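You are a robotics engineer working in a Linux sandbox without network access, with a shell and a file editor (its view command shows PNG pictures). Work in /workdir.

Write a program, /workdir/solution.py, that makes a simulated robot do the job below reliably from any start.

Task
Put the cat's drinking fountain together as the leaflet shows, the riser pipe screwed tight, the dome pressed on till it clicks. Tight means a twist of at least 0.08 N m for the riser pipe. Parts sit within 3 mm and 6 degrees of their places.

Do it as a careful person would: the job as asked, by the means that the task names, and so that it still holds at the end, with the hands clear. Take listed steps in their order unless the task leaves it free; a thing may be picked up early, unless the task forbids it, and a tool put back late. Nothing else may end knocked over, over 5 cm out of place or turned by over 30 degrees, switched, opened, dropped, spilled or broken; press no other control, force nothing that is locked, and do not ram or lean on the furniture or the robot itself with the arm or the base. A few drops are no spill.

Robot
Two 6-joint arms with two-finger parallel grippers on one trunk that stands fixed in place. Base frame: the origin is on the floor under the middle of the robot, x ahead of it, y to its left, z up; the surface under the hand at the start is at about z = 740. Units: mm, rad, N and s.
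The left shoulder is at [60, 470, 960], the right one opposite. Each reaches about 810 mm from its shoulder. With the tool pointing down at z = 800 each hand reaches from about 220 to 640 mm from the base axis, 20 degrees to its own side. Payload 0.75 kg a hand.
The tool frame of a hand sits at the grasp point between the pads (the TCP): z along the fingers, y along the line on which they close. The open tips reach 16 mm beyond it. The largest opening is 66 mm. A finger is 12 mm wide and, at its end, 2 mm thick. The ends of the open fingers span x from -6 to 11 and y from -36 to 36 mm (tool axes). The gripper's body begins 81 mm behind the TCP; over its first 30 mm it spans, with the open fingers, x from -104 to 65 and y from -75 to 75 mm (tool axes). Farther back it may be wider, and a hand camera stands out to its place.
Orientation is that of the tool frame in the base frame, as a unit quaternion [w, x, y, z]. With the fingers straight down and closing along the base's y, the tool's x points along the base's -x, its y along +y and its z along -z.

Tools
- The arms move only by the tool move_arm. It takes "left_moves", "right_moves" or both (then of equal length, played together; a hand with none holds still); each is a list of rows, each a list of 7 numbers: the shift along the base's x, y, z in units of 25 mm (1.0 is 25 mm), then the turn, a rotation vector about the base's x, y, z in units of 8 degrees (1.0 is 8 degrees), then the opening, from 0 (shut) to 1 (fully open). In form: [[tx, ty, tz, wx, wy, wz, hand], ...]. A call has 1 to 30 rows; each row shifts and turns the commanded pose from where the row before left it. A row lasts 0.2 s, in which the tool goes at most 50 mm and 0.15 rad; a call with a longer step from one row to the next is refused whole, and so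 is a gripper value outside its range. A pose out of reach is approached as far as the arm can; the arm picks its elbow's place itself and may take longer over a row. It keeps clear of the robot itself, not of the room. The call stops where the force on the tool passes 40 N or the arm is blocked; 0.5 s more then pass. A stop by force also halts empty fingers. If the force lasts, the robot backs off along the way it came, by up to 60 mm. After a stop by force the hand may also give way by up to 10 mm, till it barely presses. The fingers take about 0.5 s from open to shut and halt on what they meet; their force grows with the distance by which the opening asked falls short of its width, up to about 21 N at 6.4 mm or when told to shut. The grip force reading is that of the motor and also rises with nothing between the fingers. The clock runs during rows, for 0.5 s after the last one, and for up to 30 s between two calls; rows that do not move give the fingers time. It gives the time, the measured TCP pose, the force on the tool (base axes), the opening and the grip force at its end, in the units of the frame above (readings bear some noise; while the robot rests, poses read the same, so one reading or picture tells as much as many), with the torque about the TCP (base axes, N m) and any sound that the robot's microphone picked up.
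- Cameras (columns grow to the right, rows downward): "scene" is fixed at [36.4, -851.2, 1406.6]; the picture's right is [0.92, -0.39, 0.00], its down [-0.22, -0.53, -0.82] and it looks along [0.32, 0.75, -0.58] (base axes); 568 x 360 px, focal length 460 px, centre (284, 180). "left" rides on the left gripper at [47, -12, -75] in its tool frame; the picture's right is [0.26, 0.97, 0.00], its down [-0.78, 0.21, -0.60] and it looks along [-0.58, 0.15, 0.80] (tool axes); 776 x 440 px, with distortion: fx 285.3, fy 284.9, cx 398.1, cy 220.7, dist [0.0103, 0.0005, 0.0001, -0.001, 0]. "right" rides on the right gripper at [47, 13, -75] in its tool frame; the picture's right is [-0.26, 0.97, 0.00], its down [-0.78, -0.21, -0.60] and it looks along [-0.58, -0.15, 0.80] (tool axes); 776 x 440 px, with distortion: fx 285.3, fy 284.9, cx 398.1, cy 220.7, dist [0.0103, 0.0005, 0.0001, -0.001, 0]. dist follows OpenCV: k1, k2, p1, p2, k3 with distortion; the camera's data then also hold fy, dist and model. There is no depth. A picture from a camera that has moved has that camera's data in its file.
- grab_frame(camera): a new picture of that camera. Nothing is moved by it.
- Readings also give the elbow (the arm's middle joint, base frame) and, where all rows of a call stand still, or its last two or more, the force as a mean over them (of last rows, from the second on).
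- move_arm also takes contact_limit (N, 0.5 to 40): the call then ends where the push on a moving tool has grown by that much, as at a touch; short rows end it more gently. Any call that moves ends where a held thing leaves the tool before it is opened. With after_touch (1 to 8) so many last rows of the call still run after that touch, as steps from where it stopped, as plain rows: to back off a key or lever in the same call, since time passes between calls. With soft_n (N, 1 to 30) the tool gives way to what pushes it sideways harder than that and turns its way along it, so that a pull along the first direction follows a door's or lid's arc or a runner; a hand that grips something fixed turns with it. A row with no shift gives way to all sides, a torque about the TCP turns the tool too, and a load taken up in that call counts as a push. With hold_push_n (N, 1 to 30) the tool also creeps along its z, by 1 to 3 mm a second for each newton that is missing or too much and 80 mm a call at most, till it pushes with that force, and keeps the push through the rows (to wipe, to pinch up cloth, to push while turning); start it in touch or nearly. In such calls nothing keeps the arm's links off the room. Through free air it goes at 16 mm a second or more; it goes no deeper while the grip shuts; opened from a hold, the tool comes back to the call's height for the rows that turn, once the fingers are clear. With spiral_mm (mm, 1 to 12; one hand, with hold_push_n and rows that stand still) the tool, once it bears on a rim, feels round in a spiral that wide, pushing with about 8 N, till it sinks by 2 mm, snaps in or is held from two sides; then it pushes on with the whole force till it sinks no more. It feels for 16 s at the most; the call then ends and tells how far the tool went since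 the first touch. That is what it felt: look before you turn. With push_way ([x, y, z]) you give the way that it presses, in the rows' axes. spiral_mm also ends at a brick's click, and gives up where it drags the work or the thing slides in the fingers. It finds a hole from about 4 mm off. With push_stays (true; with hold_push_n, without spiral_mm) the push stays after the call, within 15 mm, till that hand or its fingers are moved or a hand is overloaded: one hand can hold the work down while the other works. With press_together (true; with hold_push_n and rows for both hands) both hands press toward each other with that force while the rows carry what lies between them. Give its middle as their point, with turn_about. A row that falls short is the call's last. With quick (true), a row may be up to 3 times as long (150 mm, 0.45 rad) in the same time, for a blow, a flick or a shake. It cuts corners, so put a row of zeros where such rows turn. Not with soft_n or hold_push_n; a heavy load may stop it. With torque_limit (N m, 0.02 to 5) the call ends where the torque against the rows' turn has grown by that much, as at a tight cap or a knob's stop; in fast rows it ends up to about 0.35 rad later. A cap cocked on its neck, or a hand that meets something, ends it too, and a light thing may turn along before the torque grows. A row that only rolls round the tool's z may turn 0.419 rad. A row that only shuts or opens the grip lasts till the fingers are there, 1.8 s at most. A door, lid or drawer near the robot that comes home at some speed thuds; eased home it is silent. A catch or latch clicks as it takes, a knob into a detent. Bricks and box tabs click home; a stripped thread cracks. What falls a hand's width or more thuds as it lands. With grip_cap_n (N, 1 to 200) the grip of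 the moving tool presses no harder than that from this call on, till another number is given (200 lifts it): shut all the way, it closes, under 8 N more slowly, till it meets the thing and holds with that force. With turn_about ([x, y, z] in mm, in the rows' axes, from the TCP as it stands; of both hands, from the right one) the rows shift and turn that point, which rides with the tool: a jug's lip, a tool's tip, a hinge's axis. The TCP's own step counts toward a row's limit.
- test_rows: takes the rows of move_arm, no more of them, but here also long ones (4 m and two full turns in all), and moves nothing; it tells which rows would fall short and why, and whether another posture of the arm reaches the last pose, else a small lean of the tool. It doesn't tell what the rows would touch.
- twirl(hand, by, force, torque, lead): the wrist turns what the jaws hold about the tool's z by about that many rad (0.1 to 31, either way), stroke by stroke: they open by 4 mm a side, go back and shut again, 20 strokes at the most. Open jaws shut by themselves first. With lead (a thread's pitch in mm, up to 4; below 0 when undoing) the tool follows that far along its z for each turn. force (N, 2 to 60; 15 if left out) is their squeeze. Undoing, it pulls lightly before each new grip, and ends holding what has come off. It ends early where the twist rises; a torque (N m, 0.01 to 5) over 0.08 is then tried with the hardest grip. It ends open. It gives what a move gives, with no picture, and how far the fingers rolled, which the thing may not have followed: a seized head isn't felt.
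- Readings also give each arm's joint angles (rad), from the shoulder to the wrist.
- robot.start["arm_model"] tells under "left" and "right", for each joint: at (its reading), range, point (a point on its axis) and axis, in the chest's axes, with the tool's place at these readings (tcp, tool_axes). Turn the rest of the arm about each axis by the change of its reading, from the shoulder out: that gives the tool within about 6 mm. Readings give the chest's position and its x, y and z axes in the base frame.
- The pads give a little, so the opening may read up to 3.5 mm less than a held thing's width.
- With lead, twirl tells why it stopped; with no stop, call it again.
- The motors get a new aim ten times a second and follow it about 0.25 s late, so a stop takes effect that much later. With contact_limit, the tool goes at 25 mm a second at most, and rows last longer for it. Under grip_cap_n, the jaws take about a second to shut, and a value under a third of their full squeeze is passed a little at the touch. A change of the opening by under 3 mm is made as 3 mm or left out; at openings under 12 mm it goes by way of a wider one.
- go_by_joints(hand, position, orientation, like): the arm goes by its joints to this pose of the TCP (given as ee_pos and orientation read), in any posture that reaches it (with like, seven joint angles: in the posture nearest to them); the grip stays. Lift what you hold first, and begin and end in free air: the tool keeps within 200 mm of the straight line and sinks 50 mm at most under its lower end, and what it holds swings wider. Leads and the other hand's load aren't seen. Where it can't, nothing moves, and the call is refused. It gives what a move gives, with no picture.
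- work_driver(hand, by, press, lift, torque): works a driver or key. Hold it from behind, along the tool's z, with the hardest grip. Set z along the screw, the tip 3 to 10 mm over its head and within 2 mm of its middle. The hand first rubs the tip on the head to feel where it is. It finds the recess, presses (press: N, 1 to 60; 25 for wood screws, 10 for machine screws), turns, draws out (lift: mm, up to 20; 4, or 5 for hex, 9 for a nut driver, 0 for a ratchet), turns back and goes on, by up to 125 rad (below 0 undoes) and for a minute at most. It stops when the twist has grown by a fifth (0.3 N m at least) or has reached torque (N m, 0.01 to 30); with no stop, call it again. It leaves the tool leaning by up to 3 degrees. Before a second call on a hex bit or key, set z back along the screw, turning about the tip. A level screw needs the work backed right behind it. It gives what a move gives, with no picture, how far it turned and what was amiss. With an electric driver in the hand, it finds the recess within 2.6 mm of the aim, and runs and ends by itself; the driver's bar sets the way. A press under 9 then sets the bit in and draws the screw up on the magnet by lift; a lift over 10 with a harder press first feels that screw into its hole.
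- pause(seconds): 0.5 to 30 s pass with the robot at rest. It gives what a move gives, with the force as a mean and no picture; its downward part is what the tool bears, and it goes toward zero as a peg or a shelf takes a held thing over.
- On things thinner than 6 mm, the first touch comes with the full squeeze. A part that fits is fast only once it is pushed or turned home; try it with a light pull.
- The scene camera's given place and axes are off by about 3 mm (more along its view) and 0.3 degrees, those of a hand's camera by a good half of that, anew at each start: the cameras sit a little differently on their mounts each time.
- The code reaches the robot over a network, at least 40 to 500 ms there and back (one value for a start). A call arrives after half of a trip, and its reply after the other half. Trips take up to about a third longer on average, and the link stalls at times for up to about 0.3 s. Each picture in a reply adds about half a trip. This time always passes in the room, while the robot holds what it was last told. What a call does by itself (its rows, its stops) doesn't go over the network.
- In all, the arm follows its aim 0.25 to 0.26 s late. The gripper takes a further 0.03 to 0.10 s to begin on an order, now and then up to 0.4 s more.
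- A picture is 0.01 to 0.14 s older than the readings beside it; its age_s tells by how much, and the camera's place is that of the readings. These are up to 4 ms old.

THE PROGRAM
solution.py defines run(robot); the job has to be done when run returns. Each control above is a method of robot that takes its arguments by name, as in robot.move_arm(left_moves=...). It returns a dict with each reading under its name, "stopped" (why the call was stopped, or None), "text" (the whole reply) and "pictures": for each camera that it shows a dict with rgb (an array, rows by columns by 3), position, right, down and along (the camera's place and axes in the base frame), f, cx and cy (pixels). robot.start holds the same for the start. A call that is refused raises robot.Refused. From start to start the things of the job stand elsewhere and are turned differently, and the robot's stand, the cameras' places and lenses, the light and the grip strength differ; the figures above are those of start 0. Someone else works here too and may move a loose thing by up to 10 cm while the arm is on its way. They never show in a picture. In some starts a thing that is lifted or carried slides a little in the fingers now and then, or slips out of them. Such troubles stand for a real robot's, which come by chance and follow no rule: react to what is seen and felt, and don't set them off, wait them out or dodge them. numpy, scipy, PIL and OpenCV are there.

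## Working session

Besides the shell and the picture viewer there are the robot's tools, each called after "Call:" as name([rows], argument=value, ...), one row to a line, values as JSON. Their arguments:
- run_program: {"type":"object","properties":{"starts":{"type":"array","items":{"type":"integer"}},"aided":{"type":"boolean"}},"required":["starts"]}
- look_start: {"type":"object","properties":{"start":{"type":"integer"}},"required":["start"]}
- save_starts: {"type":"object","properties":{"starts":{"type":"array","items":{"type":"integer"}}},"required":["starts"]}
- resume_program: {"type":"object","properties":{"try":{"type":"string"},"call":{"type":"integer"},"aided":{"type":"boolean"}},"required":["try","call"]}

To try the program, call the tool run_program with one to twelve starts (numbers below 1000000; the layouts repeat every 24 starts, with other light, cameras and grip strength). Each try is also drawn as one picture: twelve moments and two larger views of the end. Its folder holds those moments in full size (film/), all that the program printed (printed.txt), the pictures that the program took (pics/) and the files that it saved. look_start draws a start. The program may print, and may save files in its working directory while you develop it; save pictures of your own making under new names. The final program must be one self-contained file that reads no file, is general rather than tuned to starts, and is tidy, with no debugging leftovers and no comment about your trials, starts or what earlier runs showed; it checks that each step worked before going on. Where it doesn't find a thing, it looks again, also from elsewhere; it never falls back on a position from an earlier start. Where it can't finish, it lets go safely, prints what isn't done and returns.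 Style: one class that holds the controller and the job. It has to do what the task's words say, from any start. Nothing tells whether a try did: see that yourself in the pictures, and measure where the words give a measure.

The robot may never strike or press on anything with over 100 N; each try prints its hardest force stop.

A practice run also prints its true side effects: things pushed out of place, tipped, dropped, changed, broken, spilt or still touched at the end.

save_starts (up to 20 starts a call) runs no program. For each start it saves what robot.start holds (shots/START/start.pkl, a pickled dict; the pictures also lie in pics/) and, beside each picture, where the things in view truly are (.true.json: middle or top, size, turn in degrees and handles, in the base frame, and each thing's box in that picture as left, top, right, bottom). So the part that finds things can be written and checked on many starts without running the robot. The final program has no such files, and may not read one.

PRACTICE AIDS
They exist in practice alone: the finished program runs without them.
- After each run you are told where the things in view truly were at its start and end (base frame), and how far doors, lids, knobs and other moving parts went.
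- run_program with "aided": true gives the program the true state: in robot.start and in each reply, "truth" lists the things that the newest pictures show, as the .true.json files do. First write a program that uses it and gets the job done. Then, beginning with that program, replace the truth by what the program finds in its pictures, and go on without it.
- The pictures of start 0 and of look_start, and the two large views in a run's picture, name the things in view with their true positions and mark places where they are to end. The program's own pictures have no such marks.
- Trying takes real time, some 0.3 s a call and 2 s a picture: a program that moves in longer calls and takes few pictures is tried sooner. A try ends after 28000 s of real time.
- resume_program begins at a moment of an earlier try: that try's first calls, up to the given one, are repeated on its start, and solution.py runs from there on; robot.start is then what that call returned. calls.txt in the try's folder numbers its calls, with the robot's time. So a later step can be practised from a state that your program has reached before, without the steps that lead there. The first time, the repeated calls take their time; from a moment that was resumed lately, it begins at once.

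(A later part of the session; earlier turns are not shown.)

```bash
cd /workdir && cat src/a_geometry.py src/b_shapes.py src/c_vision.py
```

```text
"""Assembles the cat's drinking fountain with two soft arms and their hand cameras.

The arms' readings are off by millimetres and degrees, so the program keeps one Gaussian belief over
the arms' errors and the parts' poses and corrects it with every picture, by fitting outlines of the parts.
"""
import re
from itertools import product, takewhile
from types import SimpleNamespace as Record

import cv2
import numpy as np
from scipy.spatial import ConvexHull
from scipy.spatial.transform import Rotation

HANDS = ('left', 'right')
SIDE = {'left': 1, 'right': -1}
TABLE = 740.
FULL_OPENING = 66.
TIP = 16.


# ---------------------------------------------------------------------------------------------- poses

def rot(vector):
    return Rotation.from_rotvec(vector).as_matrix()


def rotvec(matrix):
    return Rotation.from_matrix(matrix).as_rotvec()


def rot_y(a):
    return np.array([[np.cos(a), 0, np.sin(a)], [0, 1, 0], [-np.sin(a), 0, np.cos(a)]])


def rot_z(a):
    return np.array([[np.cos(a), -np.sin(a), 0], [np.sin(a), np.cos(a), 0], [0, 0, 1]])


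def pose(position=(0, 0, 0), rotation=np.eye(3)):
    T = np.eye(4)
    T[:3, :3], T[:3, 3] = rotation, position
    return T


def upright(x, y, z, yaw=0.):
    return pose((x, y, z), rot_z(yaw))


def pointing_down(position, yaw=0., lean=0.):
    """A tool pose whose camera looks along yaw; lean swings the fingers that way."""
    return pose(position, rot_z(yaw) @ rot_y(np.pi - lean))


def inverse(T):
    return pose(-T[:3, :3].T @ T[:3, 3], T[:3, :3].T)


def transform(T, points):
    return np.asarray(points, float) @ T[:3, :3].T + T[:3, 3]


def nudged(T, twist):
    """T shifted, and turned about its own origin."""
    return pose(T[:3, 3] + twist[:3], rot(twist[3:]) @ T[:3, :3])


def difference(A, B):
    """The twist that takes B to A."""
    return np.r_[A[:3, 3] - B[:3, 3], rotvec(A[:3, :3] @ B[:3, :3].T)]


def between(A, B, step):
    """Poses from A on to B, at most a step apart."""
    twist = difference(B, A)
    count = int(np.linalg.norm(twist * [1, 1, 1, 100, 100, 100]) / step) + 1
    return [nudged(A, twist * k / count) for k in range(1, count + 1)]


def raised(T, height):
    return pose((0, 0, height)) @ T


def yaw_of(T):
    return np.arctan2(T[1, 0], T[0, 0])


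def tilt_of(T):
    return np.arccos(np.clip(T[2, 2], -1, 1))


def carry_over(lever):
    """Maps a twist to the same motion told at a point that far away."""
    x, y, z = lever
    M = np.eye(6)
    M[:3, 3:] = [[0, z, -y], [-z, 0, x], [y, -x, 0]]
    return M


def in_axes(T):
    return np.kron(np.eye(2), T[:3, :3])


# ----------------------------------------------------------------------------------------------- arms

UPPER_ARM, FOREARM, HAND = np.array([59.55, 0, 300.]), 300., 199.8
JOINT_SIGNS = {'left': np.array([-1, 1, 1, -1, 1, -1.]), 'right': np.ones(6)}
JOINT_LOW = np.array([-2.9, -1.7, .62, -1.5, .3, -2.9])
JOINT_HIGH = np.array([2.9, 1.15, 2.7, 1.5, 2.1, 2.9])
SAG = np.array([0, 2.3, 1.8, 7, 7, 0]) / 1000               # rad per N m of weight
COMPLIANCE = np.array([9, 9.5, 10, 7, 25, 73]) / 1000       # rad per N m in the force readings
SLACK = np.array([4.5, 12, 9, 2.7, 2.4, 6.5]) / 1000        # lead of the command at which a joint slips
SCATTER = np.array([2.5, 3, 5, 3, 4, 4]) / 1000             # how far from its aim a joint comes to rest
BASE_FRONT, BASE_TOP = 180., 835.
HAND_CORNERS = np.array([(x, y * side, z) for side in (1, -1) for x, y, z in (
    (-6, 36, 16), (11, 36, 16), (-30, 52, -25), (24, 52, -25), (-35, 59, -45), (28, 59, -45), (65, 35, -60))])
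USUAL_LOAD = np.array([0, 7.5, 3.8, 0, 0, 0])


def shoulder(hand):
    return np.array([60., 470. * SIDE[hand], 960.])


def chain(hand, q):
    """The tool's pose, the joints' axes and a point on each axis."""
    R1 = rot_z(q[0])
    R2 = R1 @ rot_y(q[1])
    R3 = R2 @ rot_y(q[2])
    R4 = R3 @ rot_z(q[3])
    R5 = R4 @ rot_y(q[4])
    elbow = shoulder(hand) + R2 @ UPPER_ARM
    wrist = elbow + R3[:, 2] * FOREARM
    axes = np.array([R1[:, 2], R1[:, 1], R2[:, 1], R3[:, 2], R4[:, 1], R5[:, 2]])
    points = np.array([shoulder(hand), shoulder(hand), elbow, wrist, wrist, wrist])
    return pose(wrist + R5[:, 2] * HAND, R5 @ rot_z(q[5])), axes, points


def forward(hand, q):
    return chain(hand, q)[0]


def jacobian(hand, q):
    T, axes, points = chain(hand, q)
    return np.vstack([np.cross(axes, T[:3, 3] - points).T, axes.T])


def solve_joints(hand, T):
    """Joint angles with the elbow up; out of reach, the arm is stretched toward the pose."""
    d = T[:3, 3] - T[:3, 2] * HAND - shoulder(hand)
    upper, crook = np.linalg.norm(UPPER_ARM), np.arctan2(UPPER_ARM[0], UPPER_ARM[2])
    bend = np.arccos(np.clip((d @ d - upper ** 2 - FOREARM ** 2) / (2 * upper * FOREARM), -1, 1))
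    waist = np.arctan2(d[1], d[0])
    pitch = np.arctan2(np.hypot(*d[:2]), d[2]) - np.arctan2(FOREARM * np.sin(bend), upper + FOREARM * np.cos(bend))
    M = (rot_z(waist) @ rot_y(pitch + bend)).T @ T[:3, :3]
    return np.array([waist, pitch - crook, bend + crook,
                     np.arctan2(M[1, 2], M[0, 2]), tilt_of(M), np.arctan2(M[2, 1], -M[2, 0])])


def within_reach(hand, T, reach=580.):
    """The pose, drawn level toward the shoulder as far as need be."""
    d = T[:3, 3] - T[:3, 2] * HAND - shoulder(hand)
    share = min(1, np.sqrt(reach ** 2 - d[2] ** 2) / np.hypot(*d[:2]))
    return pose((*(share - 1) * d[:2], 0)) @ T


def weight_torque(hand, q, load=0.):
    """What the weights of the arm and of a load in kg put on each joint, in N m."""
    T, axes, points = chain(hand, q)
    masses = ((.8, .3 * points[0] + .7 * points[2], 2), (.85, .45 * points[2] + .55 * points[3], 4),
              (.9, transform(T, (-10, 0, 85 - HAND)), 6), (load, T[:3, 3], 6))
    torque = np.zeros(6)
    for mass, centre, carriers in masses:
        lever = centre - points
        torque += .0098 * mass * (lever[:, 0] * axes[:, 1] - lever[:, 1] * axes[:, 0]) * (np.arange(6) < carriers)
    return torque


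# ---------------------------------------------------------------------------------------------- parts

def ring(radius, z, count=40):
    a = np.arange(count) * 2 * np.pi / count
    return np.c_[radius * np.cos(a), radius * np.sin(a), np.full(count, z)]


def frame(length, width, z, radius=0., x=0., y=0.):
    """A level rectangle with rounded corners."""
    corners = []
    for k, (sx, sy) in enumerate(((1, 1), (-1, 1), (-1, -1), (1, -1))):
        for a in (k + np.linspace(0, 1, 5 if radius else 1)) * np.pi / 2:
            corners.append((x + sx * (length / 2 - radius) + radius * np.cos(a),
                            y + sy * (width / 2 - radius) + radius * np.sin(a), z))
    return np.array(corners)


def block(length, width, low, high, radius=0., x=0., y=0.):
    return np.vstack([frame(length, width, z, radius, x, y) for z in (low, high)])


def walls(length, width, low, high, thickness, x=0.):
    """Four walls round a rectangle."""
    return ([block(thickness, width, low, high, x=x + s * (length + thickness) / 2) for s in (1, -1)]
            + [block(length, thickness, low, high, x=x, y=s * (width + thickness) / 2) for s in (1, -1)])


def soft_block(length, width, height, radius):
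    """A block with all its edges rounded."""
    return np.vstack([block(length - 2 * inset, width - 2 * inset, rise, height - rise, radius - inset + .01)
                      for inset, rise in radius * np.array([(0, 1), (.3, .3), (1, 0)])])


def turned(*profile, count=40):
    return np.vstack([ring(radius, z, count) for radius, z in profile])


def rod(radius, low, high, count=40):
    return turned((radius, low), (radius, high), count=count)


def curve(points, channel, contrast, role='edge', trust=1., signed=True):
    """A closed edge, the 'hull' of the points, or their hull where it is the 'skyline' of the whole part.

    The contrast is the least step in the channel from outside to inside."""
    return Record(points=points, channel=channel, sign=signed * np.sign(contrast), contrast=abs(contrast), role=role, trust=trust)


def glints(*edges, role='edge'):
    """Edges of bright steel, whose sides may be lighter or darker."""
    return [curve(points, 'light', 3, role, signed=False) for points in edges]


def make_shape(curves, solids, mark=None, dots=(), bore=None, is_round=False, plain=None):
    """A mark is the blob that gives a part away: channel, sign, height, radius and how far off its middle may be.

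    The plain curves, if given, are those by which it is first known."""
    corners = np.vstack(solids)
    return Record(curves=curves, plain=plain or curves, mark=mark, dots=np.reshape(dots, (-1, 3)), bore=bore, is_round=is_round,
                  solids=[np.unique(ConvexHull(s).equations.round(3), axis=0) for s in solids],
                  low=corners.min(0), high=corners.max(0), radius=np.hypot(*corners.T[:2]).max())


def make_shapes():
    """The parts as they lie, with z = 0 at the foot."""
    both = (1, -1)
    pump, stud = soft_block(44, 36, 32.4, 2.7), turned((4.8, 32), (4.8, 40), (4.3, 41))
    foam, carbon = soft_block(16, 34, 30, 2.2), soft_block(45, 90, 15, 2.2)
    spigot = turned((5.7, 80), (5.7, 94.3), (5, 95))
    dome = turned((20, 0), *[(.3 + 19.7 * np.cos(a), 12.5 + 10 * np.sin(a)) for a in np.linspace(0, np.pi / 2, 7)])
    return {
        'basin': make_shape(
            [curve(np.vstack([block(200, 150, 6, 62, 12.5), frame(188, 138, 0, 6.5)]), 'blue', 3, 'hull', .15),
             curve(frame(45.1, 37.1, 16), 'red', -8), curve(frame(93, 43, 16), 'red', 8),
             *[curve(frame(17.1, 35.1, 16, x=34.55 * s), 'red', -8) for s in both]],
            [block(2.5, 140, 0, 62, x=98.7 * s) for s in both] + [block(190, 2.5, 0, 62, y=73.7 * s) for s in both]
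            + [block(8, 110, 0, 42, x=94 * s) for s in both], mark=('blue', 1, 30, 60, 90)),
        'pump': make_shape([curve(pump, 'light', -2.5, 'skyline'), curve(stud, 'light', 12, 'hull')],
                           [pump, rod(4.8, 32, 41, 16)], mark=('light', 1, 37, 5, 8)),
        'foam': make_shape([curve(foam, 'yellow', 5, 'hull')], [foam], mark=('yellow', 1, 17, 14, 14)),
        'pipe': make_shape(
            [curve(rod(8, 0, 83.8), 'orange', 5, 'skyline'), curve(spigot, 'orange', 6, 'skyline'),
             curve(ring(2.7, 95), 'red', -9)],
            [rod(8, 0, 83.8, 20), rod(5.7, 80, 95, 20)], mark=('orange', 1, 55, 10, 30), is_round=True),
        'deck': make_shape(
            [curve(frame(189, 139, 4.6, 8), 'red', 12), curve(ring(8.5, 17), 'light', -12), curve(ring(14.9, 17), 'light', 4),
             *[curve(frame(46.4, 91.2, 8.8, x=55 * s), 'light', -3) for s in both]],
            [block(189, 139, 0, 4.6, 8), rod(14.9, 0, 17, 20), *[wall for s in both for wall in walls(46.4, 91.2, 0, 8.8, 2.5, 55 * s)]],
            mark=('white', 1, 5, 55, 60), bore=(8.5, 0, 17),
            dots=[(55 * s + 9.68 * (i - 1.5), 10.34 * (j - 3.5), 4.6) for s in both for i in range(4) for j in range(8)]),
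        'filter': make_shape(
            [curve(carbon, 'green', 3.5, 'hull'), *[curve(frame(34.4, 37.1, 15, y=21.2 * s), 'green', -5) for s in both]],
            [carbon], mark=('green', 1, 10, 28, 35)),
        'dish': make_shape(
            glints(frame(200.2, 150.2, 16.2), frame(195.7, 145.7, 16.2), frame(184.3, 134.2, 9.1), ring(8.65, 26), ring(14.8, 26)),
            [block(192, 142, 0, 9), rod(14.8, 0, 26, 20), *walls(195.7, 145.7, 6, 16.2, 2.2)],
            mark=('light', -1, 26, 8, 8), bore=(8.5, 0, 26), dots=[(78 * s, 15 * (j - 3), 9.1) for s in both for j in range(7)],
            plain=[curve(frame(200, 150, 16.2), 'light', 6), curve(ring(8.5, 26), 'light', -10), curve(ring(14.7, 26), 'light', 2.5)]),
        'spacer': make_shape(
            glints(rod(13.7, 0, 22), role='hull') + glints(ring(13.7, 22), ring(8.7, 22), ring(9, 0)),
            [rod(13.7, 0, 22, 20)], mark=('light', -1, 22, 7, 8), bore=(9, 0, 22), is_round=True,
            plain=[curve(rod(13.5, 0, 22), 'light', 3, 'hull'), curve(ring(8.5, 22), 'light', -11)]),
        'saucer': make_shape(
            [curve(rod(41.8, 7.9, 9), 'teal', 6, 'hull'), curve(ring(8.4, 18), 'teal', -5), curve(ring(13.4, 18), 'light', 3.5)],
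            [rod(41.8, 2, 5, 20), rod(13.4, 0, 18, 20)], mark=('teal', 1, 9, 36, 25), bore=(8.4, 0, 18), is_round=True),
        'dome': make_shape(
            [curve(dome, 'light', 1.7, 'hull', signed=False), curve(ring(2.4, 22.3), 'light', -6)],
            [turned((19.8, 0), (19.8, 12.4), (14, 19.2), (4, 22), count=16)], mark=('teal', 1, 13, 18, 14), is_round=True,
            plain=[curve(dome, 'teal', 4, 'hull'), curve(ring(2.4, 22.3), 'light', -6)]),
        'socket': make_shape([], [rod(13, 0, 15, 12)], is_round=True),
        'tray': make_shape([curve(frame(300, 260, 11, 12), 'light', -4, trust=.01)], walls(288, 248, 0, 11, 6)),
    }


def make_finger(side):
    """A finger in the tool's axes, with the origin on its pad."""
    blade = np.array([(8.8, 0, 16.3), (-1.2, 0, 16.3), (8.8, 1.6, 16.3), (-1.2, 1.6, 16.3), (-24.6, 5.9, -54), (-24.6, 26, -54),
                      (20.5, 4.4, -39.6), (20.5, 24, -39.6), (-24, 7, -64), (18, 8, -64), (-24, 26, -64), (18, 26, -64)])
    root = np.array([(x, y, z) for y in (6, 27) for x, z in
                     ((20, -37), (26, -41), (28.5, -48), (26, -55), (19, -59), (10, -80), (-22, -80), (0, -40))])
    blade, root = blade * [1, side, 1], root * [1, side, 1]
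    return make_shape([curve(blade, 'light', -8, 'skyline')], [blade, root])


def finger_skin(opening):
    """Points all over both fingers, in the tool's axes."""
    points = []
    for depth in np.arange(0, 96, 4.):
        low, high = max(-1.2 - depth / 3, -25), 28.5 if depth > 52 else 8.8 + .21 * depth
        points += [(x, side * (opening / 2 + y), TIP - depth) for x in np.linspace(low, high, 7)
                   for y in np.linspace(0, min(1.6 + .4 * depth, 26), 3) for side in (1, -1)]
    return np.array(points)


def distance_to(shape, T, points):
    """About how near the points come to a shape."""
    points = transform(inverse(T), points)
    return min((points @ planes[:, :3].T + planes[:, 3]).max(1).min() for planes in shape.solids)


BASIN_RIM = np.vstack([(1 - s) * frame(200, 150, 3, 12) + s * np.roll(frame(200, 150, 3, 12), 1, 0) for s in np.arange(10) / 10])
SHAPES = make_shapes()
FINGERS = {side: make_finger(side) for side in (1, -1)}


# ------------------------------------------------------------------------------------------- pictures

CHANNELS = {'light': (.34, .33, .33), 'red': (1, 0, 0), 'blue': (-1, 0, .6), 'yellow': (.5, .5, -1), 'green': (-.5, 1, -.5),
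            'orange': (1, -.5, -.5), 'teal': (-1, .5, .5), 'white': (1.5, 0, -.8)}


def make_view(picture):
    axes = Rotation.from_matrix(np.array([picture['right'], picture['down'], picture['along']]).T).as_matrix()
    return Record(pose=pose(picture['position'], axes), rgb=np.asarray(picture['rgb'], np.float32), layers={},
                  focal=np.array([picture['f'], picture.get('fy', picture['f'])]),
                  centre=np.array([picture['cx'], picture['cy']]) - .5, distortion=picture.get('dist', np.zeros(5)))


def layer(view, channel, blur=.7):
    if (channel, blur) not in view.layers:
        view.layers[channel, blur] = cv2.GaussianBlur(view.rgb @ np.float32(CHANNELS[channel]), (0, 0), blur)
    return view.layers[channel, blur]


def slope(view, channel, blur):
    """The channel's gradient, levelled off so that strong edges count alike."""
    if (channel, -blur) not in view.layers:
        g = np.dstack(np.gradient(layer(view, channel, blur))[::-1]) * np.float32(blur)
        view.layers[channel, -blur] = view.free[..., None] * g / np.sqrt((g ** 2).sum(2, keepdims=True) + 40)
    return view.layers[channel, -blur]


def project(view, X):
    """Pixels of points given in the camera's axes."""
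    x, y = (np.clip(X[..., k] / np.maximum(X[..., 2], 1), -4, 4) for k in (0, 1))
    k1, k2, p1, p2, k3 = view.distortion
    r = x * x + y * y
    swell = 1 + r * (k1 + r * (k2 + r * k3))
    return np.stack([x * swell + 2 * p1 * x * y + p2 * (r + 2 * x * x),
                     y * swell + 2 * p2 * x * y + p1 * (r + 2 * y * y)], -1) * view.focal + view.centre


def sample(image, pixels, border=cv2.BORDER_REPLICATE):
    values = cv2.remap(image, pixels.reshape(len(pixels), -1, 2).astype(np.float32), None, cv2.INTER_LINEAR, borderMode=border)
    return values.reshape(pixels.shape[:-1] + image.shape[2:])


def hidden(shape, points, eye, margin, beyond=False):
    """Whether the shape, grown by margin, lies on the way from the eye to each point (all in its own axes)."""
    rays = points - eye
    covered = np.zeros(len(points), bool)
    nearest = np.clip(-(rays @ eye) / (rays ** 2).sum(1), 0, 9 if beyond else 1)
    close = np.linalg.norm(eye + nearest[:, None] * rays, axis=1) < np.hypot(shape.radius, max(shape.high[2], -shape.low[2])) + 9
    for planes in shape.solids if close.any() else ():
        rate = rays[close] @ planes[:, :3].T + 1e-9
        t = (margin - planes[:, :3] @ eye - planes[:, 3]) / rate
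        covered[close] |= np.where(rate < 0, t, 0).max(1) < np.where(rate > 0, t, 9).min(1).clip(None, 9 if beyond else 1)
    if shape.bore and not beyond:
        radius, low, high = shape.bore
        through = np.ones(len(points), bool)
        for z in (high, np.maximum(points[:, 2], low)):
            crossing = eye + rays * ((z - eye[2]) / (rays[:, 2] - 1e-9))[:, None]
            through &= np.hypot(*crossing.T[:2]) < radius - margin
        covered &= ~through
    return covered


def in_sight(view, T, points, screens):
    """Which points of a thing at T lie in the picture and behind none of the screens (shape, pose, margin)."""
    X = transform(inverse(view.pose) @ T, points)
    pixels = project(view, X)
    seen = (X[:, 2] > 25) & (pixels > 4).all(1) & (pixels < np.array(view.rgb.shape[1::-1]) - 5).all(1)
    for shape, place, margin in screens:
        if seen.any():
            back = inverse(place)
            seen[seen] = ~hidden(shape, transform(back @ T, points[seen]), transform(back, view.pose[:3, 3]), margin)
    return seen


def outline(view, shape, T, spacing):
    """Points along the curves that the shape doesn't hide itself, with inward normals in the picture."""
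    C = inverse(view.pose) @ T
    eye = inverse(C)[:3, 3]
    pieces = []
    for index, line in enumerate(shape.curves):
        corners = line.points
        if line.role != 'edge':
            ahead = corners.mean(0) - eye
            across = np.cross(ahead, (.6, .8, 0))
            basis = np.array([across, np.cross(ahead, across), ahead])
            X = (corners - eye) @ (basis.T / np.linalg.norm(basis, axis=1))
            if X[:, 2].min() < 1:
                continue
            corners = corners[cv2.convexHull(np.float32(X[:, :2] / X[:, 2:]), returnPoints=False, clockwise=True)[:, 0]]
        sides = np.roll(corners, -1, 0) - corners
        rays = corners + sides / 2 - eye
        lengths = np.linalg.norm(np.cross(sides, rays), axis=1) / (rays ** 2).sum(1) * view.focal[0] + 1e-9
        ends = np.cumsum(lengths)
        count = int(np.clip(ends[-1] / spacing, 10, 250))
        along = (np.arange(count) + .5) * ends[-1] / count
        k = np.searchsorted(ends, along)
        points = corners[k] + sides[k] * (1 - (ends[k] - along) / lengths[k])[:, None]
        keep = ~hidden(shape, points, eye, -.6, beyond=line.role == 'skyline')
        pieces.append(np.c_[points, sides[k] / np.linalg.norm(sides[k], axis=1)[:, None], np.full(count, index)][keep])
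    table = np.vstack(pieces + [np.zeros((0, 7))])
    points = table[:, :3]
    tangents = project(view, transform(C, points + .05 * table[:, 3:6])) - project(view, transform(C, points))
    normals = tangents[:, ::-1] * [1, -1] / (np.linalg.norm(tangents, axis=1)[:, None] + 1e-12)
    return points, normals, table[:, 6].astype(int)


def signed(line, steps):
    return line.sign * steps if line.sign else np.abs(steps)


def find_edges(view, shape, T, screens, reach):
    """For each outline point in sight: the point, its normal, the likeliest edge pixel nearby, its clarity and trust."""
    points, normals, curves = outline(view, shape, T, 4.)
    seen = in_sight(view, T, points, screens)
    points, normals, curves = points[seen], normals[seen], curves[seen]
    pixels = project(view, transform(inverse(view.pose) @ T, points))
    strength = np.zeros(len(points))
    offsets = np.arange(-reach - 1.5, reach + 1.6, .5)
    for index in np.unique(curves):
        own, line = curves == index, shape.curves[index]
        n = normals[own, None, None]
        strips = pixels[own, None, None] + offsets[:, None, None] * n + np.arange(-1, 2)[:, None] * n[..., ::-1] * [1, -1]
        profile = sample(layer(view, line.channel), strips).mean(2)
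        step = signed(line, profile[:, 4:] - profile[:, :-4]) / 2
        before, peak, after = step[:, :-2], step[:, 1:-1], step[:, 2:]
        merit = np.where((peak >= before) & (peak > after), peak, 0) * np.exp(-(offsets[3:-3] / reach) ** 2)
        best = np.arange(len(merit)), merit.argmax(1)
        between = (before - after)[best] / np.minimum((before - 2 * peak + after)[best], -1e-6)
        pixels[own] += (offsets[3:-3][best[1]] + .25 * between.clip(-1, 1))[:, None] * normals[own]
        strength[own] = peak[best] * (merit[best] > 0) / line.contrast
    return points, normals, pixels, np.clip(strength - .6, 0, 1), np.array([line.trust for line in shape.curves])[curves]


def find_dots(view, shape, T, screens):
    """The like for the small dark holes; each counts once along each of the picture's axes."""
    wider = [(other, place, margin + 3) for other, place, margin in screens] + [(shape, T, -.3)]
    points = shape.dots[in_sight(view, T, shape.dots, wider)]
    if not len(points):
        return points, np.zeros((0, 2)), np.zeros((0, 2)), np.zeros(0), np.zeros(0)
    C = inverse(view.pose) @ T
    patch = np.array([(x, y, 0) for x in range(-6, 7) for y in range(-6, 7) if x * x + y * y <= 36]) * .75
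    centres = points.copy()
    for _ in range(3):
        grey = sample(layer(view, 'light'), project(view, transform(C, centres[:, None] + patch)))
        light, dark = np.percentile(grey, 60, axis=1), grey.min(1)
        mass = np.maximum((.6 * light + .4 * dark)[:, None] - grey, 0) + 1e-9
        mass /= mass.sum(1, keepdims=True)
        centres += mass @ patch
    weights = np.clip((light - dark - 10) / 25, 0, 1) * (mass @ (patch ** 2).sum(1) < 5.3)
    return (np.repeat(points, 2, 0), np.tile(np.eye(2), (len(points), 1)),
            np.repeat(project(view, transform(C, centres)), 2, 0), np.repeat(weights, 2), np.full(2 * len(points), 3.))


def align(view, shape, T, span, swing):
    """The best match of the outline within span mm and swing rad of T, sought in the level plane, coarse to fine."""
    pixel = np.linalg.norm(T[:3, 3] - view.pose[:3, 3]) / view.focal[0]
    swing = 0 if shape.is_round else swing
    step = max(span / 9, 1.5 * pixel)
    while True:
        blur = round(max(1.2, .6 * step / pixel), 1)
        grid = np.arange(-np.ceil(span / step), np.ceil(span / step) + 1) * step
        shifts = np.array([(x, y, 0) for x in grid for y in grid])
        turn = 1.6 * step / shape.radius
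        best = -np.inf, T
        for angle in np.linspace(-swing, swing, 2 * int(np.ceil(swing / turn)) + 1):
            trial = nudged(T, [0, 0, 0, 0, 0, angle])
            points, normals, curves = outline(view, shape, trial, max(5., 2 * blur))
            X = transform(inverse(view.pose) @ trial, points)[:, None] + shifts @ view.pose[:3, :3]
            score = np.zeros(len(shifts))
            for index in np.unique(curves):
                own, line = curves == index, shape.curves[index]
                slopes = sample(slope(view, line.channel, blur), project(view, X[own]), cv2.BORDER_CONSTANT)
                score += signed(line, np.einsum('psk,pk->ps', slopes, normals[own])).sum(0)
            score /= np.sqrt(len(points) + 1)
            if score.max() > best[0]:
                best = score.max(), pose(shifts[score.argmax()]) @ trial
        T = best[1]
        if step < 2 * pixel:
            return T
        span, swing, step = 1.2 * step, min(swing, 1.2 * turn), max(step / 3, 1.5 * pixel)


def pixel_rates(view, points, normals, origin):
    """How far world points move along their normals in the picture, per twist about origin."""
    X = transform(inverse(view.pose), points)
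    scaled = normals * view.focal / X[:, 2:]
    rate = np.c_[scaled, -(scaled * X[:, :2]).sum(1) / X[:, 2]] @ view.pose[:3, :3].T
    return np.c_[rate, np.cross(points - origin, rate)]


def fit(view, shapes, expected, starts, covariance, screens, reaches=(7, 5, 3.5, 2.5, 2)):
    """Fits the camera and the shapes to the picture, given the covariance of their twists from where they are expected.

    Gives the poses, the picture's information (matrix and vector), and for each shape how many points
    were in sight and the share of them that met an edge."""
    camera = view.pose
    expected, poses = [camera] + expected, [camera] + starts
    twists = np.concatenate([difference(a, b) for a, b in zip(poses, expected)])
    for reach in reaches:
        carried = poses[0] @ inverse(camera)
        matches = []
        for k, shape in enumerate(shapes, 1):
            cover = [(other, carried @ place, margin) for other, place, margin in screens]
            cover += [(other, poses[j], 1.) for j, other in enumerate(shapes, 1) if j != k]
            found = [find_edges(view, shape, poses[k], cover, reach)]
            if reach < 4:
                found.append(find_dots(view, shape, poses[k], cover))
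            matches.append([np.concatenate(column) for column in zip(*found)])
        for cutoff in (1.5 * reach, reach, max(.7 * reach, 1.5)):
            matrix, vector, scores = np.zeros_like(covariance), np.zeros(len(covariance)), []
            for k, (points, normals, pixels, weights, trust) in enumerate(matches, 1):
                points = transform(poses[k], points)
                miss = ((pixels - project(view, transform(inverse(view.pose), points))) * normals).sum(1)
                trust = trust * weights * np.maximum(1 - (miss / cutoff) ** 2, 0) ** 2 / (.5 * reach) ** 2
                J = np.zeros((len(points), len(covariance)))
                J[:, :6] = -pixel_rates(view, points, normals, poses[0][:3, 3])
                J[:, 6 * k:6 * k + 6] = pixel_rates(view, points, normals, poses[k][:3, 3])
                matrix += J.T @ (J * trust[:, None])
                vector += J.T @ (trust * (miss + J @ twists))
                scores.append(Record(count=len(points), share=((np.abs(miss) < 1.2) & (weights > .2)).sum() / max(len(points), 1)))
            twists = covariance @ np.linalg.solve(np.eye(len(covariance)) + matrix @ covariance, vector)
            poses = [nudged(T, twist) for T, twist in zip(expected, twists.reshape(-1, 6))]
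            view.pose = poses[0]
    view.pose = camera
    surprise = twists @ np.linalg.solve(covariance, twists)
    return Record(poses=poses[1:], camera=poses[0], matrix=matrix, vector=vector, scores=scores, surprise=surprise)


def blobs(view, shape, screens, count):
    """Places on the table where the shape's mark shows, the plainest first."""
    channel, sign, height, radius, _ = shape.mark
    step = max(2., radius / 6)
    grid = np.stack(np.meshgrid(np.arange(150, 740, step), np.arange(-700, 700, step), [TABLE + 2 + height]), -1)[:, :, 0]
    pixels = project(view, transform(inverse(view.pose), grid))
    valid = sample(view.free, pixels, cv2.BORDER_CONSTANT)
    values = sign * sample(layer(view, channel), pixels) * valid
    (inner, seen), (outer, around) = [[cv2.GaussianBlur(image, (0, 0), share * radius / step) for image in (values, valid)]
                                      for share in (.55, 1.4)]
    contrast = (inner / (seen + .01) - outer / (around + .01)) * np.minimum(seen, .7) / .7
    peaks = (contrast == cv2.dilate(contrast, np.ones((7, 7)))) & (contrast > 4) & ((inner > 0) | (sign < 0))
    places = grid[peaks][np.argsort(-contrast[peaks])]
    for other, T, margin in screens:
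        places = places[~hidden(other, transform(inverse(T), places), transform(inverse(T), view.pose[:3, 3]), margin, True)]
    return places[:count, :2]
```

```bash
cd /workdir && cat src/k_class.py src/m_motion.py
```

```text
# -------------------------------------------------------------------------------------------- the job

ORDER = ('basin', 'pump', 'foam 1', 'foam 2', 'pipe', 'deck', 'filter 1', 'filter 2', 'dish', 'spacer', 'saucer', 'dome')
PARTS = ('basin', 'deck', 'dish', 'saucer', 'filter 1', 'filter 2', 'pipe', 'dome', 'foam 1', 'foam 2', 'pump', 'spacer')
TRAYS = {'tray 1': 'deck', 'tray 2': 'dish'}
FOUND_AFTER = {'tray 1': ['deck'], 'tray 2': ['dish'], 'spacer': ['deck', 'dish', 'saucer'], 'dome': ['saucer']}
THINGS = PARTS + tuple(TRAYS) + ('socket',)
JOINTS, FLEX, MOUNT, DRIFT = slice(0, 6), slice(6, 12), slice(12, 18), slice(18, 24)
ARM_SPREAD = np.r_[.02, .02, .02, .05, .03, .035, 0, .0015, .0025, .01, .01, 0, 1.5, 1.5, 1.8, .003, .003, .003,
                   .5, .5, .5, .0015, .0015, .0015]
PICTURE_SPREAD = np.r_[.1, .1, .15, .0007, .0007, .0007]
OUTLINE_SPREAD = np.r_[.12, .12, .25, .003, .003, .001]
MASSES = {'pump': .07, 'deck': .13, 'dish': .19}
SAFE_HEIGHT = 925.
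PITCH, TIGHT = 1.5, .08
PAD = np.array([3.8, 0, 10.])


def pocket(height, length, width):
    """A close fit round a part's foot, met at that height above the seat."""
    size = np.array([length, width])
    return Record(height=height, corner=size / 2, tilt=np.minimum(5.5 / size, .2), inset=2.8, dip=3.8)


def peg(height, radius):
    """A close fit in a part's bore."""
    return Record(height=height, corner=np.full(2, .7 * radius), tilt=np.full(2, .085), inset=-1.1, dip=2.5)


def wide(height):
    """A fit that is met by sight alone."""
    return Record(height=height, inset=0)


def task(on, seats, gates, width, hold, force, yaws=(0, np.pi), leans=(0, .1, .2, .3, .4, .5), pad=PAD):
    """How a part goes in: its seats on another part, the fits on its way down, and how it is held."""
    return Record(on=on, seats=seats, gates=gates, width=width, hold=hold, force=force, yaws=yaws, leans=leans, pad=pad)


ROUND = np.arange(24) * np.pi / 12
TASKS = {
    'pump': task('basin', [(0, 0, 6)], [pocket(10, 44, 36)], 36, (0, 0, 22), 200),
    'foam': task('basin', [(34.55, 0, 6), (-34.55, 0, 6)], [pocket(10, 16, 34)], 32.5, (0, 0, 21), 5),
    'pipe': task('pump', [(0, 0, 32.4)], [wide(9)], 16, (0, 0, 72), 200, ROUND, (0,), np.array([0, 0, 10.])),
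    'deck': task('basin', [(0, 0, 42)], [wide(91), peg(80, 8.5), wide(20)], 30, (0, 0, 13), 200, ROUND),
    'filter': task('deck', [(55, 0, 4.6), (-55, 0, 4.6)], [pocket(4.2, 45, 90)], 45, (-20, 0, 14), 12,
                   (np.pi / 2, -np.pi / 2), (.26, .35, .45)),
    'dish': task('basin', [(0, 0, 56)], [wide(77), peg(66, 8.5), wide(6)], 29.4, (0, 0, 19), 200, ROUND),
    'spacer': task('dish', [(0, 0, 26)], [wide(51), peg(40, 9)], 27, (0, 0, 13), 15, ROUND),
    'saucer': task('spacer', [(0, 0, 22)], [wide(29), peg(18, 9)], 26.8, (0, 0, 14), 15, ROUND),
    'dome': task('pipe', [(0, 0, 85)], [wide(10)], 39.6, (0, 0, 9), 200, ROUND),
}


class Fountain:
    def __init__(self, robot):
        self.robot = robot
        self.arms = {
            hand: Record(name=hand, slot=24 * k, error=np.zeros(24), q=None, read_bias=np.zeros(6), opening=FULL_OPENING,
                         calibrated=False,
                         lead=np.c_[np.zeros(6), SLACK], lead_cov=np.array([np.diag([0, (.2 * s) ** 2]) for s in SLACK]))
            for k, hand in enumerate(HANDS)}
        self.things = {name: Record(name=name, slot=48 + 6 * k, shape=SHAPES[name.split()[0]], task=TASKS.get(name.split()[0]),
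                                    parent=None, offset=None, seat=None, home=None, higher=0.)
                       for k, name in enumerate(THINGS)}
        self.covariance = np.diag(np.r_[ARM_SPREAD, ARM_SPREAD, np.zeros(6 * len(THINGS))] ** 2)
        self.done, self.clicked = [], False
        self.take_readings(robot.start)
        for hand, arm in self.arms.items():
            arm.mount = inverse(forward(hand, arm.q)) @ make_view(robot.start['pictures'][hand]).pose
            self.find_aim(hand)

    # ------------------------------------------------------------------------------------------ belief

    def weight(self, hand, q):
        return weight_torque(hand, q, sum(MASSES.get(name, 0) for name, thing in self.things.items() if thing.parent == hand))

    def joint_error(self, hand, q):
        error = self.arms[hand].error
        return error[JOINTS] + error[FLEX] * (self.weight(hand, q) - USUAL_LOAD)

    def tool(self, hand):
        """Where the tool truly is."""
        arm = self.arms[hand]
        return nudged(forward(hand, arm.q + self.joint_error(hand, arm.q)), arm.error[DRIFT])

    def joints_for(self, hand, T):
        """The joint readings at which the tool truly is at T."""
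        q = solve_joints(hand, nudged(T, -self.arms[hand].error[DRIFT]))
        return q - self.joint_error(hand, q - self.arms[hand].error[JOINTS])

    def note_joints(self, hand, q):
        """Takes new joint angles; what was learnt of the error at the old ones fades with the way gone."""
        arm = self.arms[hand]
        if arm.q is not None:
            kept = np.exp(-np.linalg.norm((q - arm.q) * [1, 1, .6, .6, .4, .3]) / .5)
            own = arm.slot + np.arange(24)[DRIFT]
            arm.error[DRIFT] *= kept
            self.covariance[own] *= kept
            self.covariance[:, own] *= kept
            self.covariance[own, own] += (1 - kept ** 2) * ARM_SPREAD[DRIFT] ** 2
        arm.q = q

    def where(self, name):
        if name is None or name in HANDS:
            return self.tool(name) if name else np.eye(4)
        return self.where(self.things[name].parent) @ self.things[name].offset

    def sensitivity(self, name, point):
        """The twist, at a point, of a tool or thing per change of the belief."""
        rates = np.zeros((6, len(self.covariance)))
        if name in HANDS:
            arm = self.arms[name]
            J = jacobian(name, arm.q + self.joint_error(name, arm.q))
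            rates[:, arm.slot:arm.slot + 24] = np.c_[J, J * (self.weight(name, arm.q) - USUAL_LOAD), np.zeros((6, 6)), np.eye(6)]
        elif name:
            thing = self.things[name]
            rates = self.sensitivity(thing.parent, self.where(name)[:3, 3])
            rates[:, thing.slot:thing.slot + 6] = in_axes(self.where(thing.parent))
        return carry_over(point - self.where(name)[:3, 3]) @ rates

    def attach(self, name, parent, T, spread):
        """Believes afresh that a thing is at T, and that it goes along with parent: a hand, a thing or None."""
        thing = self.things[name]
        own = thing.slot + np.arange(6)
        base = self.where(parent)
        axes = in_axes(base)
        thing.parent, thing.offset = parent, inverse(base) @ T
        self.covariance[own] = self.covariance[:, own] = 0
        self.covariance[np.ix_(own, own)] = axes.T @ np.diag(np.square(spread)) @ axes

    def loosen(self, name, spread):
        """Allows for a thing's having moved."""
        own = self.things[name].slot + np.arange(6)
        axes = in_axes(self.where(self.things[name].parent))
        self.covariance[np.ix_(own, own)] += axes.T @ np.diag(np.square(spread)) @ axes

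    def forget(self, name):
        self.things[name].parent = self.things[name].offset = None

    def known(self, name):
        thing = self.things[name]
        return thing.offset is not None and (thing.parent not in self.things or self.known(thing.parent))

    def fingers(self, hand):
        return [(FINGERS[side], self.tool(hand) @ pose((0, side * self.arms[hand].gap / 2, 0))) for side in (1, -1)]

    # ------------------------------------------------------------------------------------------ seeing

    def take_view(self, hand, picture=None):
        arm = self.arms[hand]
        view = make_view(picture or self.robot.grab_frame(camera=hand)['pictures'][hand])
        q = solve_joints(hand, view.pose @ inverse(arm.mount))
        arm.read_bias += .5 * (q - arm.read - arm.read_bias)
        self.note_joints(hand, q)
        view.hand, view.pose = hand, self.camera(hand)
        rows, columns = view.rgb.shape[:2]
        pixels = np.stack(np.meshgrid(np.arange(2, columns, 4), np.arange(2, rows, 4)), -1).reshape(-1, 2)
        far = np.c_[(pixels - view.centre) / view.focal, np.ones(len(pixels))] * 200
        free = in_sight(view, view.pose, far, [(shape, T, 3.) for shape, T in self.fingers(hand)])
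        view.free = cv2.resize(np.float32(free).reshape(-1, len(range(2, columns, 4))), (columns, rows))
        return view

    def camera(self, hand):
        arm = self.arms[hand]
        return self.tool(hand) @ nudged(arm.mount, arm.error[MOUNT])

    def camera_sensitivity(self, hand):
        rates = self.sensitivity(hand, self.camera(hand)[:3, 3])
        rates[:, self.arms[hand].slot + np.arange(24)[MOUNT]] = in_axes(self.tool(hand))
        return rates

    def screens(self, but=()):
        """All that may hide something, with the margins to keep from it."""
        return ([(shape, T, 2.5) for hand in HANDS for shape, T in self.fingers(hand)]
                + [(thing.shape, self.where(name), 1.) for name, thing in self.things.items()
                   if self.known(name) and name not in but and name not in TRAYS])

    def match(self, view, shapes, poses, rates, screens, starts=None, **options):
        """Fits shapes whose poses depend on the belief by these rates; changes nothing."""
        view.pose = self.camera(view.hand)
        rates = np.vstack([self.camera_sensitivity(view.hand)] + rates)
        covariance = rates @ self.covariance @ rates.T + np.diag(np.r_[PICTURE_SPREAD, np.tile(OUTLINE_SPREAD, len(shapes))] ** 2)
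        if starts is None:
            starts = []
            for k, (shape, T) in enumerate(zip(shapes, poses), 1):
                relative = np.zeros((6, len(covariance)))
                relative[:, :6], relative[:, 6 * k:6 * k + 6] = -carry_over(T[:3, 3] - view.pose[:3, 3]), np.eye(6)
                spread = np.sqrt(np.diag(relative @ covariance @ relative.T))
                pixel = np.linalg.norm(T[:3, 3] - view.pose[:3, 3]) / view.focal[0]
                span = 3 * spread[:3].max()
                starts.append(align(view, shape, T, span, min(3 * spread[5], np.pi / 2)) if span > 7 * pixel else T)
        result = fit(view, shapes, poses, starts, covariance, screens, **options)
        result.rates, result.covariance = rates, covariance
        return result

    def match_things(self, view, names, starts=None, shapes=None):
        poses = [self.where(name) for name in names]
        return self.match(view, shapes or [self.things[name].shape for name in names], poses,
                          [self.sensitivity(name, T[:3, 3]) for name, T in zip(names, poses)], self.screens(names), starts)

    def absorb(self, view, result):
        """Corrects the belief by a match."""
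        link = self.covariance @ result.rates.T
        gain = link @ np.linalg.inv(np.eye(len(result.matrix)) + result.matrix @ result.covariance)
        change = gain @ result.vector
        self.covariance -= gain @ result.matrix @ link.T
        self.covariance = (self.covariance + self.covariance.T) / 2
        for arm in self.arms.values():
            arm.error += change[arm.slot:arm.slot + 24]
        for thing in self.things.values():
            if thing.offset is not None:
                thing.offset = nudged(thing.offset, change[thing.slot:thing.slot + 6])
        view.pose = self.camera(view.hand)

    def shown(self, view, name):
        """How many points of a thing's outline the picture should show, and what share of all they are."""
        T = self.where(name)
        points = outline(view, self.things[name].shape, T, 4.)[0]
        count = in_sight(view, T, points, self.screens([name])).sum()
        return count, count / max(len(points), 1)

    def calibrate_camera(self, view):
        """Tells from the open fingers how the camera sits on its hand."""
        shapes, poses = map(list, zip(*self.fingers(view.hand)))
        rates = [self.sensitivity(view.hand, T[:3, 3]) for T in poses]
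        result = self.match(view, shapes, poses, rates, [], poses, reaches=(16, 10, 6, 3.5, 2))
        if min(score.share for score in result.scores) > .75 and result.surprise < 40:
            self.absorb(view, result)
            return True
        return False

    def faces(self, view, name):
        """Whether a thing is seen from near and steep enough to go by."""
        ray = view.pose[:3, 3] - self.where(name)[:3, 3]
        return np.linalg.norm(ray) < min(520, 2.2 * ray[2])

    def observe(self, view, wanted=None):
        """Corrects the belief by the things that the picture shows as expected; tells which these are."""
        names = [name for name in PARTS if self.known(name) and self.shown(view, name)[0] >= 16
                 and (name == wanted or self.faces(view, name))]
        while names:
            result = self.match_things(view, names)
            shares = [score.share * (score.count >= 12) - (.5 if name == 'basin' else .7) for name, score in zip(names, result.scores)]
            if min(shares) >= 0:
                self.absorb(view, result)
                break
            del names[int(np.argmin(shares))]
        return names

    def ground(self, name, x, y):
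        """The height of what a loose thing stands on, and the doubt about it."""
        if name == 'basin' or name in TRAYS:
            return TABLE, .1
        if name in TRAYS.values():
            return TABLE + 4, .3
        trays = [transform(inverse(self.where(tray)), (x, y, TABLE)) for tray in TRAYS if self.known(tray)]
        if any((np.abs(point) < SHAPES['tray'].high).all() for point in trays):
            return TABLE + 4, .3
        return (TABLE, .3) if len(trays) == 2 else (TABLE + 2, 2)

    def detect(self, view, name):
        """Seeks a thing that stands anywhere in the picture."""
        shape = Record(**vars(self.things[name].shape))
        shape.curves = shape.plain
        self.forget(name)
        if not all(map(self.known, FOUND_AFTER.get(name, ()))):
            return False
        if name in TRAYS:
            places, span = [self.where(TRAYS[name])[:2, 3]], 100
        else:
            places, span = blobs(view, shape, self.screens(), 3), shape.mark[4]
        best = None
        for x, y in places:
            T = align(view, shape, upright(x, y, self.ground(name, x, y)[0]), span, np.pi / 2)
            T[2, 3], doubt = self.ground(name, *T[:2, 3])
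            spread = [30, 30, doubt, .002, .002, .3]
            self.attach(name, None, T, spread)
            result = self.match_things(view, [name], [T], [shape])
            score, visible = result.scores[0], self.shown(view, name)[1]
            enough = visible > .4 and score.share > .8 if name in TRAYS else visible > .6 and score.share > .7
            if enough and score.count >= 16 and result.surprise < 30 and not (best and best[0] > score.share):
                best = score.share, T, spread, result
        self.forget(name)
        if best:
            self.attach(name, None, *best[1:3])
            self.absorb(view, best[3])
        return bool(best)

    def sight(self, hand, name):
        """Takes a picture and tells whether it shows a thing, allowing for its having shifted a little."""
        view = self.take_view(hand)
        if name in self.observe(view, name):
            return True
        if not self.known(name) or self.shown(view, name)[0] < 16:
            return False
        before, trials = self.covariance, []
        for size, least in ((0, .48), (3, .6), (10, .66)):
            tipping = .01 * size * (self.things[name].parent is not None)
            self.covariance = before.copy()
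            self.loosen(name, [size, size, 50 * tipping, tipping, tipping, .02 * size])
            result = self.match_things(view, [name])
            trials.append((result.scores[0].share * (result.scores[0].count >= 12) - least, self.covariance, result))
        merit, covariance, result = max(trials, key=lambda trial: trial[0])
        self.covariance = covariance if merit >= 0 else before
        if merit >= 0:
            self.absorb(view, result)
        return merit >= 0
    # ------------------------------------------------------------------------------------------ motion

    def take_readings(self, reply):
        self.reply = reply
        self.clicked |= bool(re.search('heard:.*(snap|click)', reply['text']))
        for hand, arm in self.arms.items():
            q = np.array(reply[hand + '_joint angles'])[[0, 1, 3, 4, 5, 6]] * JOINT_SIGNS[hand]
            J, miss = jacobian(hand, q)[:3], reply[hand + '_ee_pos'] - forward(hand, q)[:3, 3]
            arm.read = q + J.T @ np.linalg.solve(J @ J.T + 1e4 * np.eye(3), miss)
            arm.gap = reply[hand + '_finger_gap']
            self.note_joints(hand, arm.read + arm.read_bias)

    def find_aim(self, hand):
        """Tells from the motors' torque where the robot holds the command, which some calls move."""
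        arm = self.arms[hand]
        _, axes, points = chain(hand, arm.q)
        torque = (np.cross(axes, points[3] - points) @ self.reply[hand + '_contact_force'] / 1000
                  + axes @ self.reply[hand + '_wrist_torque'])
        arm.aim = forward(hand, arm.q - SAG * self.weight(hand, arm.q) - COMPLIANCE * torque)
        arm.lead[:, 0] = 0
        arm.lead_cov[:, 0, :] = arm.lead_cov[:, :, 0] = 0
        arm.lead_cov[:, 0, 0] = .004 ** 2

    def drive(self, hand, path, free=True, push=(0, 0, 0), **options):
        """Plays joint waypoints, each led by what its joints need to overcome weight and friction and to push."""
        arm = self.arms[hand]
        start = arm.q.copy()
        steps = np.diff(np.vstack([start, path]), axis=0)
        ways = np.sign(steps) * np.clip(np.abs(steps).sum(0) / .003, 0, 1)
        rows = []
        pushes = np.vstack([np.zeros(3), np.broadcast_to(push, (len(path), 3))]) / 1000
        for q, way, force in zip(np.vstack([start, path]), np.vstack([ways[:1], ways]), pushes):
            lead = arm.lead[:, 0] + way * arm.lead[:, 1] + COMPLIANCE * (force @ jacobian(hand, q)[:3])
            aim = forward(hand, q - SAG * self.weight(hand, q) + lead)
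            twist = difference(aim, arm.aim)
            parts = int(max(np.linalg.norm(twist[:3]) / 49, np.linalg.norm(twist[3:]) / .148)) + 1
            rows += [[*(twist[:3] / 25 / parts), *(np.degrees(twist[3:]) / 8 / parts), arm.opening / FULL_OPENING]] * parts
            arm.aim = aim
        for first in range(0, len(rows), 30):
            self.take_readings(self.robot.move_arm(**{hand + '_moves': rows[first:first + 30]}, **options))
            stopped = self.reply['stopped'] or 'out of reach' in self.reply['text']
            if stopped:
                self.find_aim(hand)
            self.check_hold(hand)
            if stopped:
                return False
        if free and np.abs(path[-1] - arm.q).max() > .022:
            self.find_aim(hand)
        elif free:
            self.learn_lead(hand, ways[-1], path[-1] - arm.q, arm.q - start)
        return True

    def held_by(self, hand):
        return next((name for name, thing in self.things.items() if thing.parent == hand), None)

    def check_hold(self, hand):
        name = self.held_by(hand)
        if name and (self.arms[hand].gap < self.things[name].task.width - 9 or 'left the' in (self.reply['stopped'] or '')):
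            raise InterruptedError(f'the {name} slipped out of the fingers')

    def learn_lead(self, hand, way, miss, moved):
        """Filters each joint's steady offset and its slack from how far it ended short."""
        arm = self.arms[hand]
        arm.lead_cov += np.diag([1, .1]) * (.0005 ** 2 + .002 ** 2 * np.linalg.norm(moved))
        for j in range(6):
            slipped = np.sign(way[j] if abs(way[j]) == 1 else moved[j] * (abs(moved[j]) > .002))
            if slipped:
                h = np.array([1, slipped])
                gain = arm.lead_cov[j] @ h / (h @ arm.lead_cov[j] @ h + SCATTER[j] ** 2 + (.01 * moved[j]) ** 2)
                arm.lead[j] += gain * np.clip(miss[j] + (way[j] - slipped) * arm.lead[j, 1], -.01, .01)
                arm.lead_cov[j] -= np.outer(gain, h @ arm.lead_cov[j])
        arm.lead[:, 1] = np.clip(arm.lead[:, 1], .4 * SLACK, 2 * SLACK)

    def line(self, hand, start, goal, step):
        """Joint waypoints of a straight move that eases out and keeps the wrist's roll within its range."""
        rolls = [self.joints_for(hand, T)[5] for T in (start, goal)]
        ends = [T @ pose(rotation=rot_z(-roll)) for T, roll in zip((start, goal), rolls)]
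        twist, roll = difference(ends[1], ends[0]), rolls[1] - rolls[0]
        turn = np.linalg.norm(twist[3:] + roll * goal[:3, 2])
        count = int(max(np.linalg.norm(twist[:3]) / step, turn / min(.13, step / 150))) + 1
        shares = np.r_[np.arange(1, count), count - .5, count - .2, count] / count
        return [self.joints_for(hand, nudged(ends[0], s * twist) @ pose(rotation=rot_z(rolls[0] + s * roll))) for s in shares]

    def move(self, hand, *goals, step=35., **options):
        """Takes the true tool through these poses; step is the way per row."""
        path = []
        for start, goal in zip((self.tool(hand),) + goals, goals):
            path += self.line(hand, start, goal, step)
        return self.drive(hand, path, **options)

    def grip(self, hand, opening, force=200):
        self.arms[hand].opening = opening
        self.take_readings(self.robot.move_arm(**{hand + '_moves': [[0] * 6 + [opening / FULL_OPENING]]}, grip_cap_n=force))

    def travel(self, hand, goal, height=SAFE_HEIGHT):
        """Goes to a pose by way of a safe height, with the other hand out of the way."""
        for other in HANDS:
            if other != hand and SIDE[other] * self.tool(other)[1, 3] < 340:
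                self.park(other)
        return self.move(hand, *self.route(hand, goal, height))

    def park(self, hand):
        self.move(hand, *self.route(hand, pointing_down((290, 400 * SIDE[hand], 990)), SAFE_HEIGHT))

    def route(self, hand, goal, height):
        ends = self.tool(hand), goal
        return [within_reach(hand, raised(T, height - T[2, 3])) for T in ends if T[2, 3] < height] + [goal]

    def reaches(self, hand, T, margin=0.):
        """Whether the joints allow a pose and it keeps the hand off the robot's base."""
        q = self.joints_for(hand, T)
        corners = transform(forward(hand, q), HAND_CORNERS)
        return ((q > JOINT_LOW + margin).all() and (q < JOINT_HIGH - margin).all()
                and ((corners[:, 0] > BASE_FRONT + 8) | (corners[:, 2] > BASE_TOP)).all())

    def room(self, T, opening, but):
        """How far the fingers of a tool at T stay from the things around."""
        points = transform(T, finger_skin(opening))
        return min([distance_to(thing.shape, self.where(name), points) for name, thing in self.things.items()
                    if self.known(name) and name not in but
                    and np.linalg.norm(self.where(name)[:2, 3] - T[:2, 3]) < thing.shape.radius + 80], default=50)
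```

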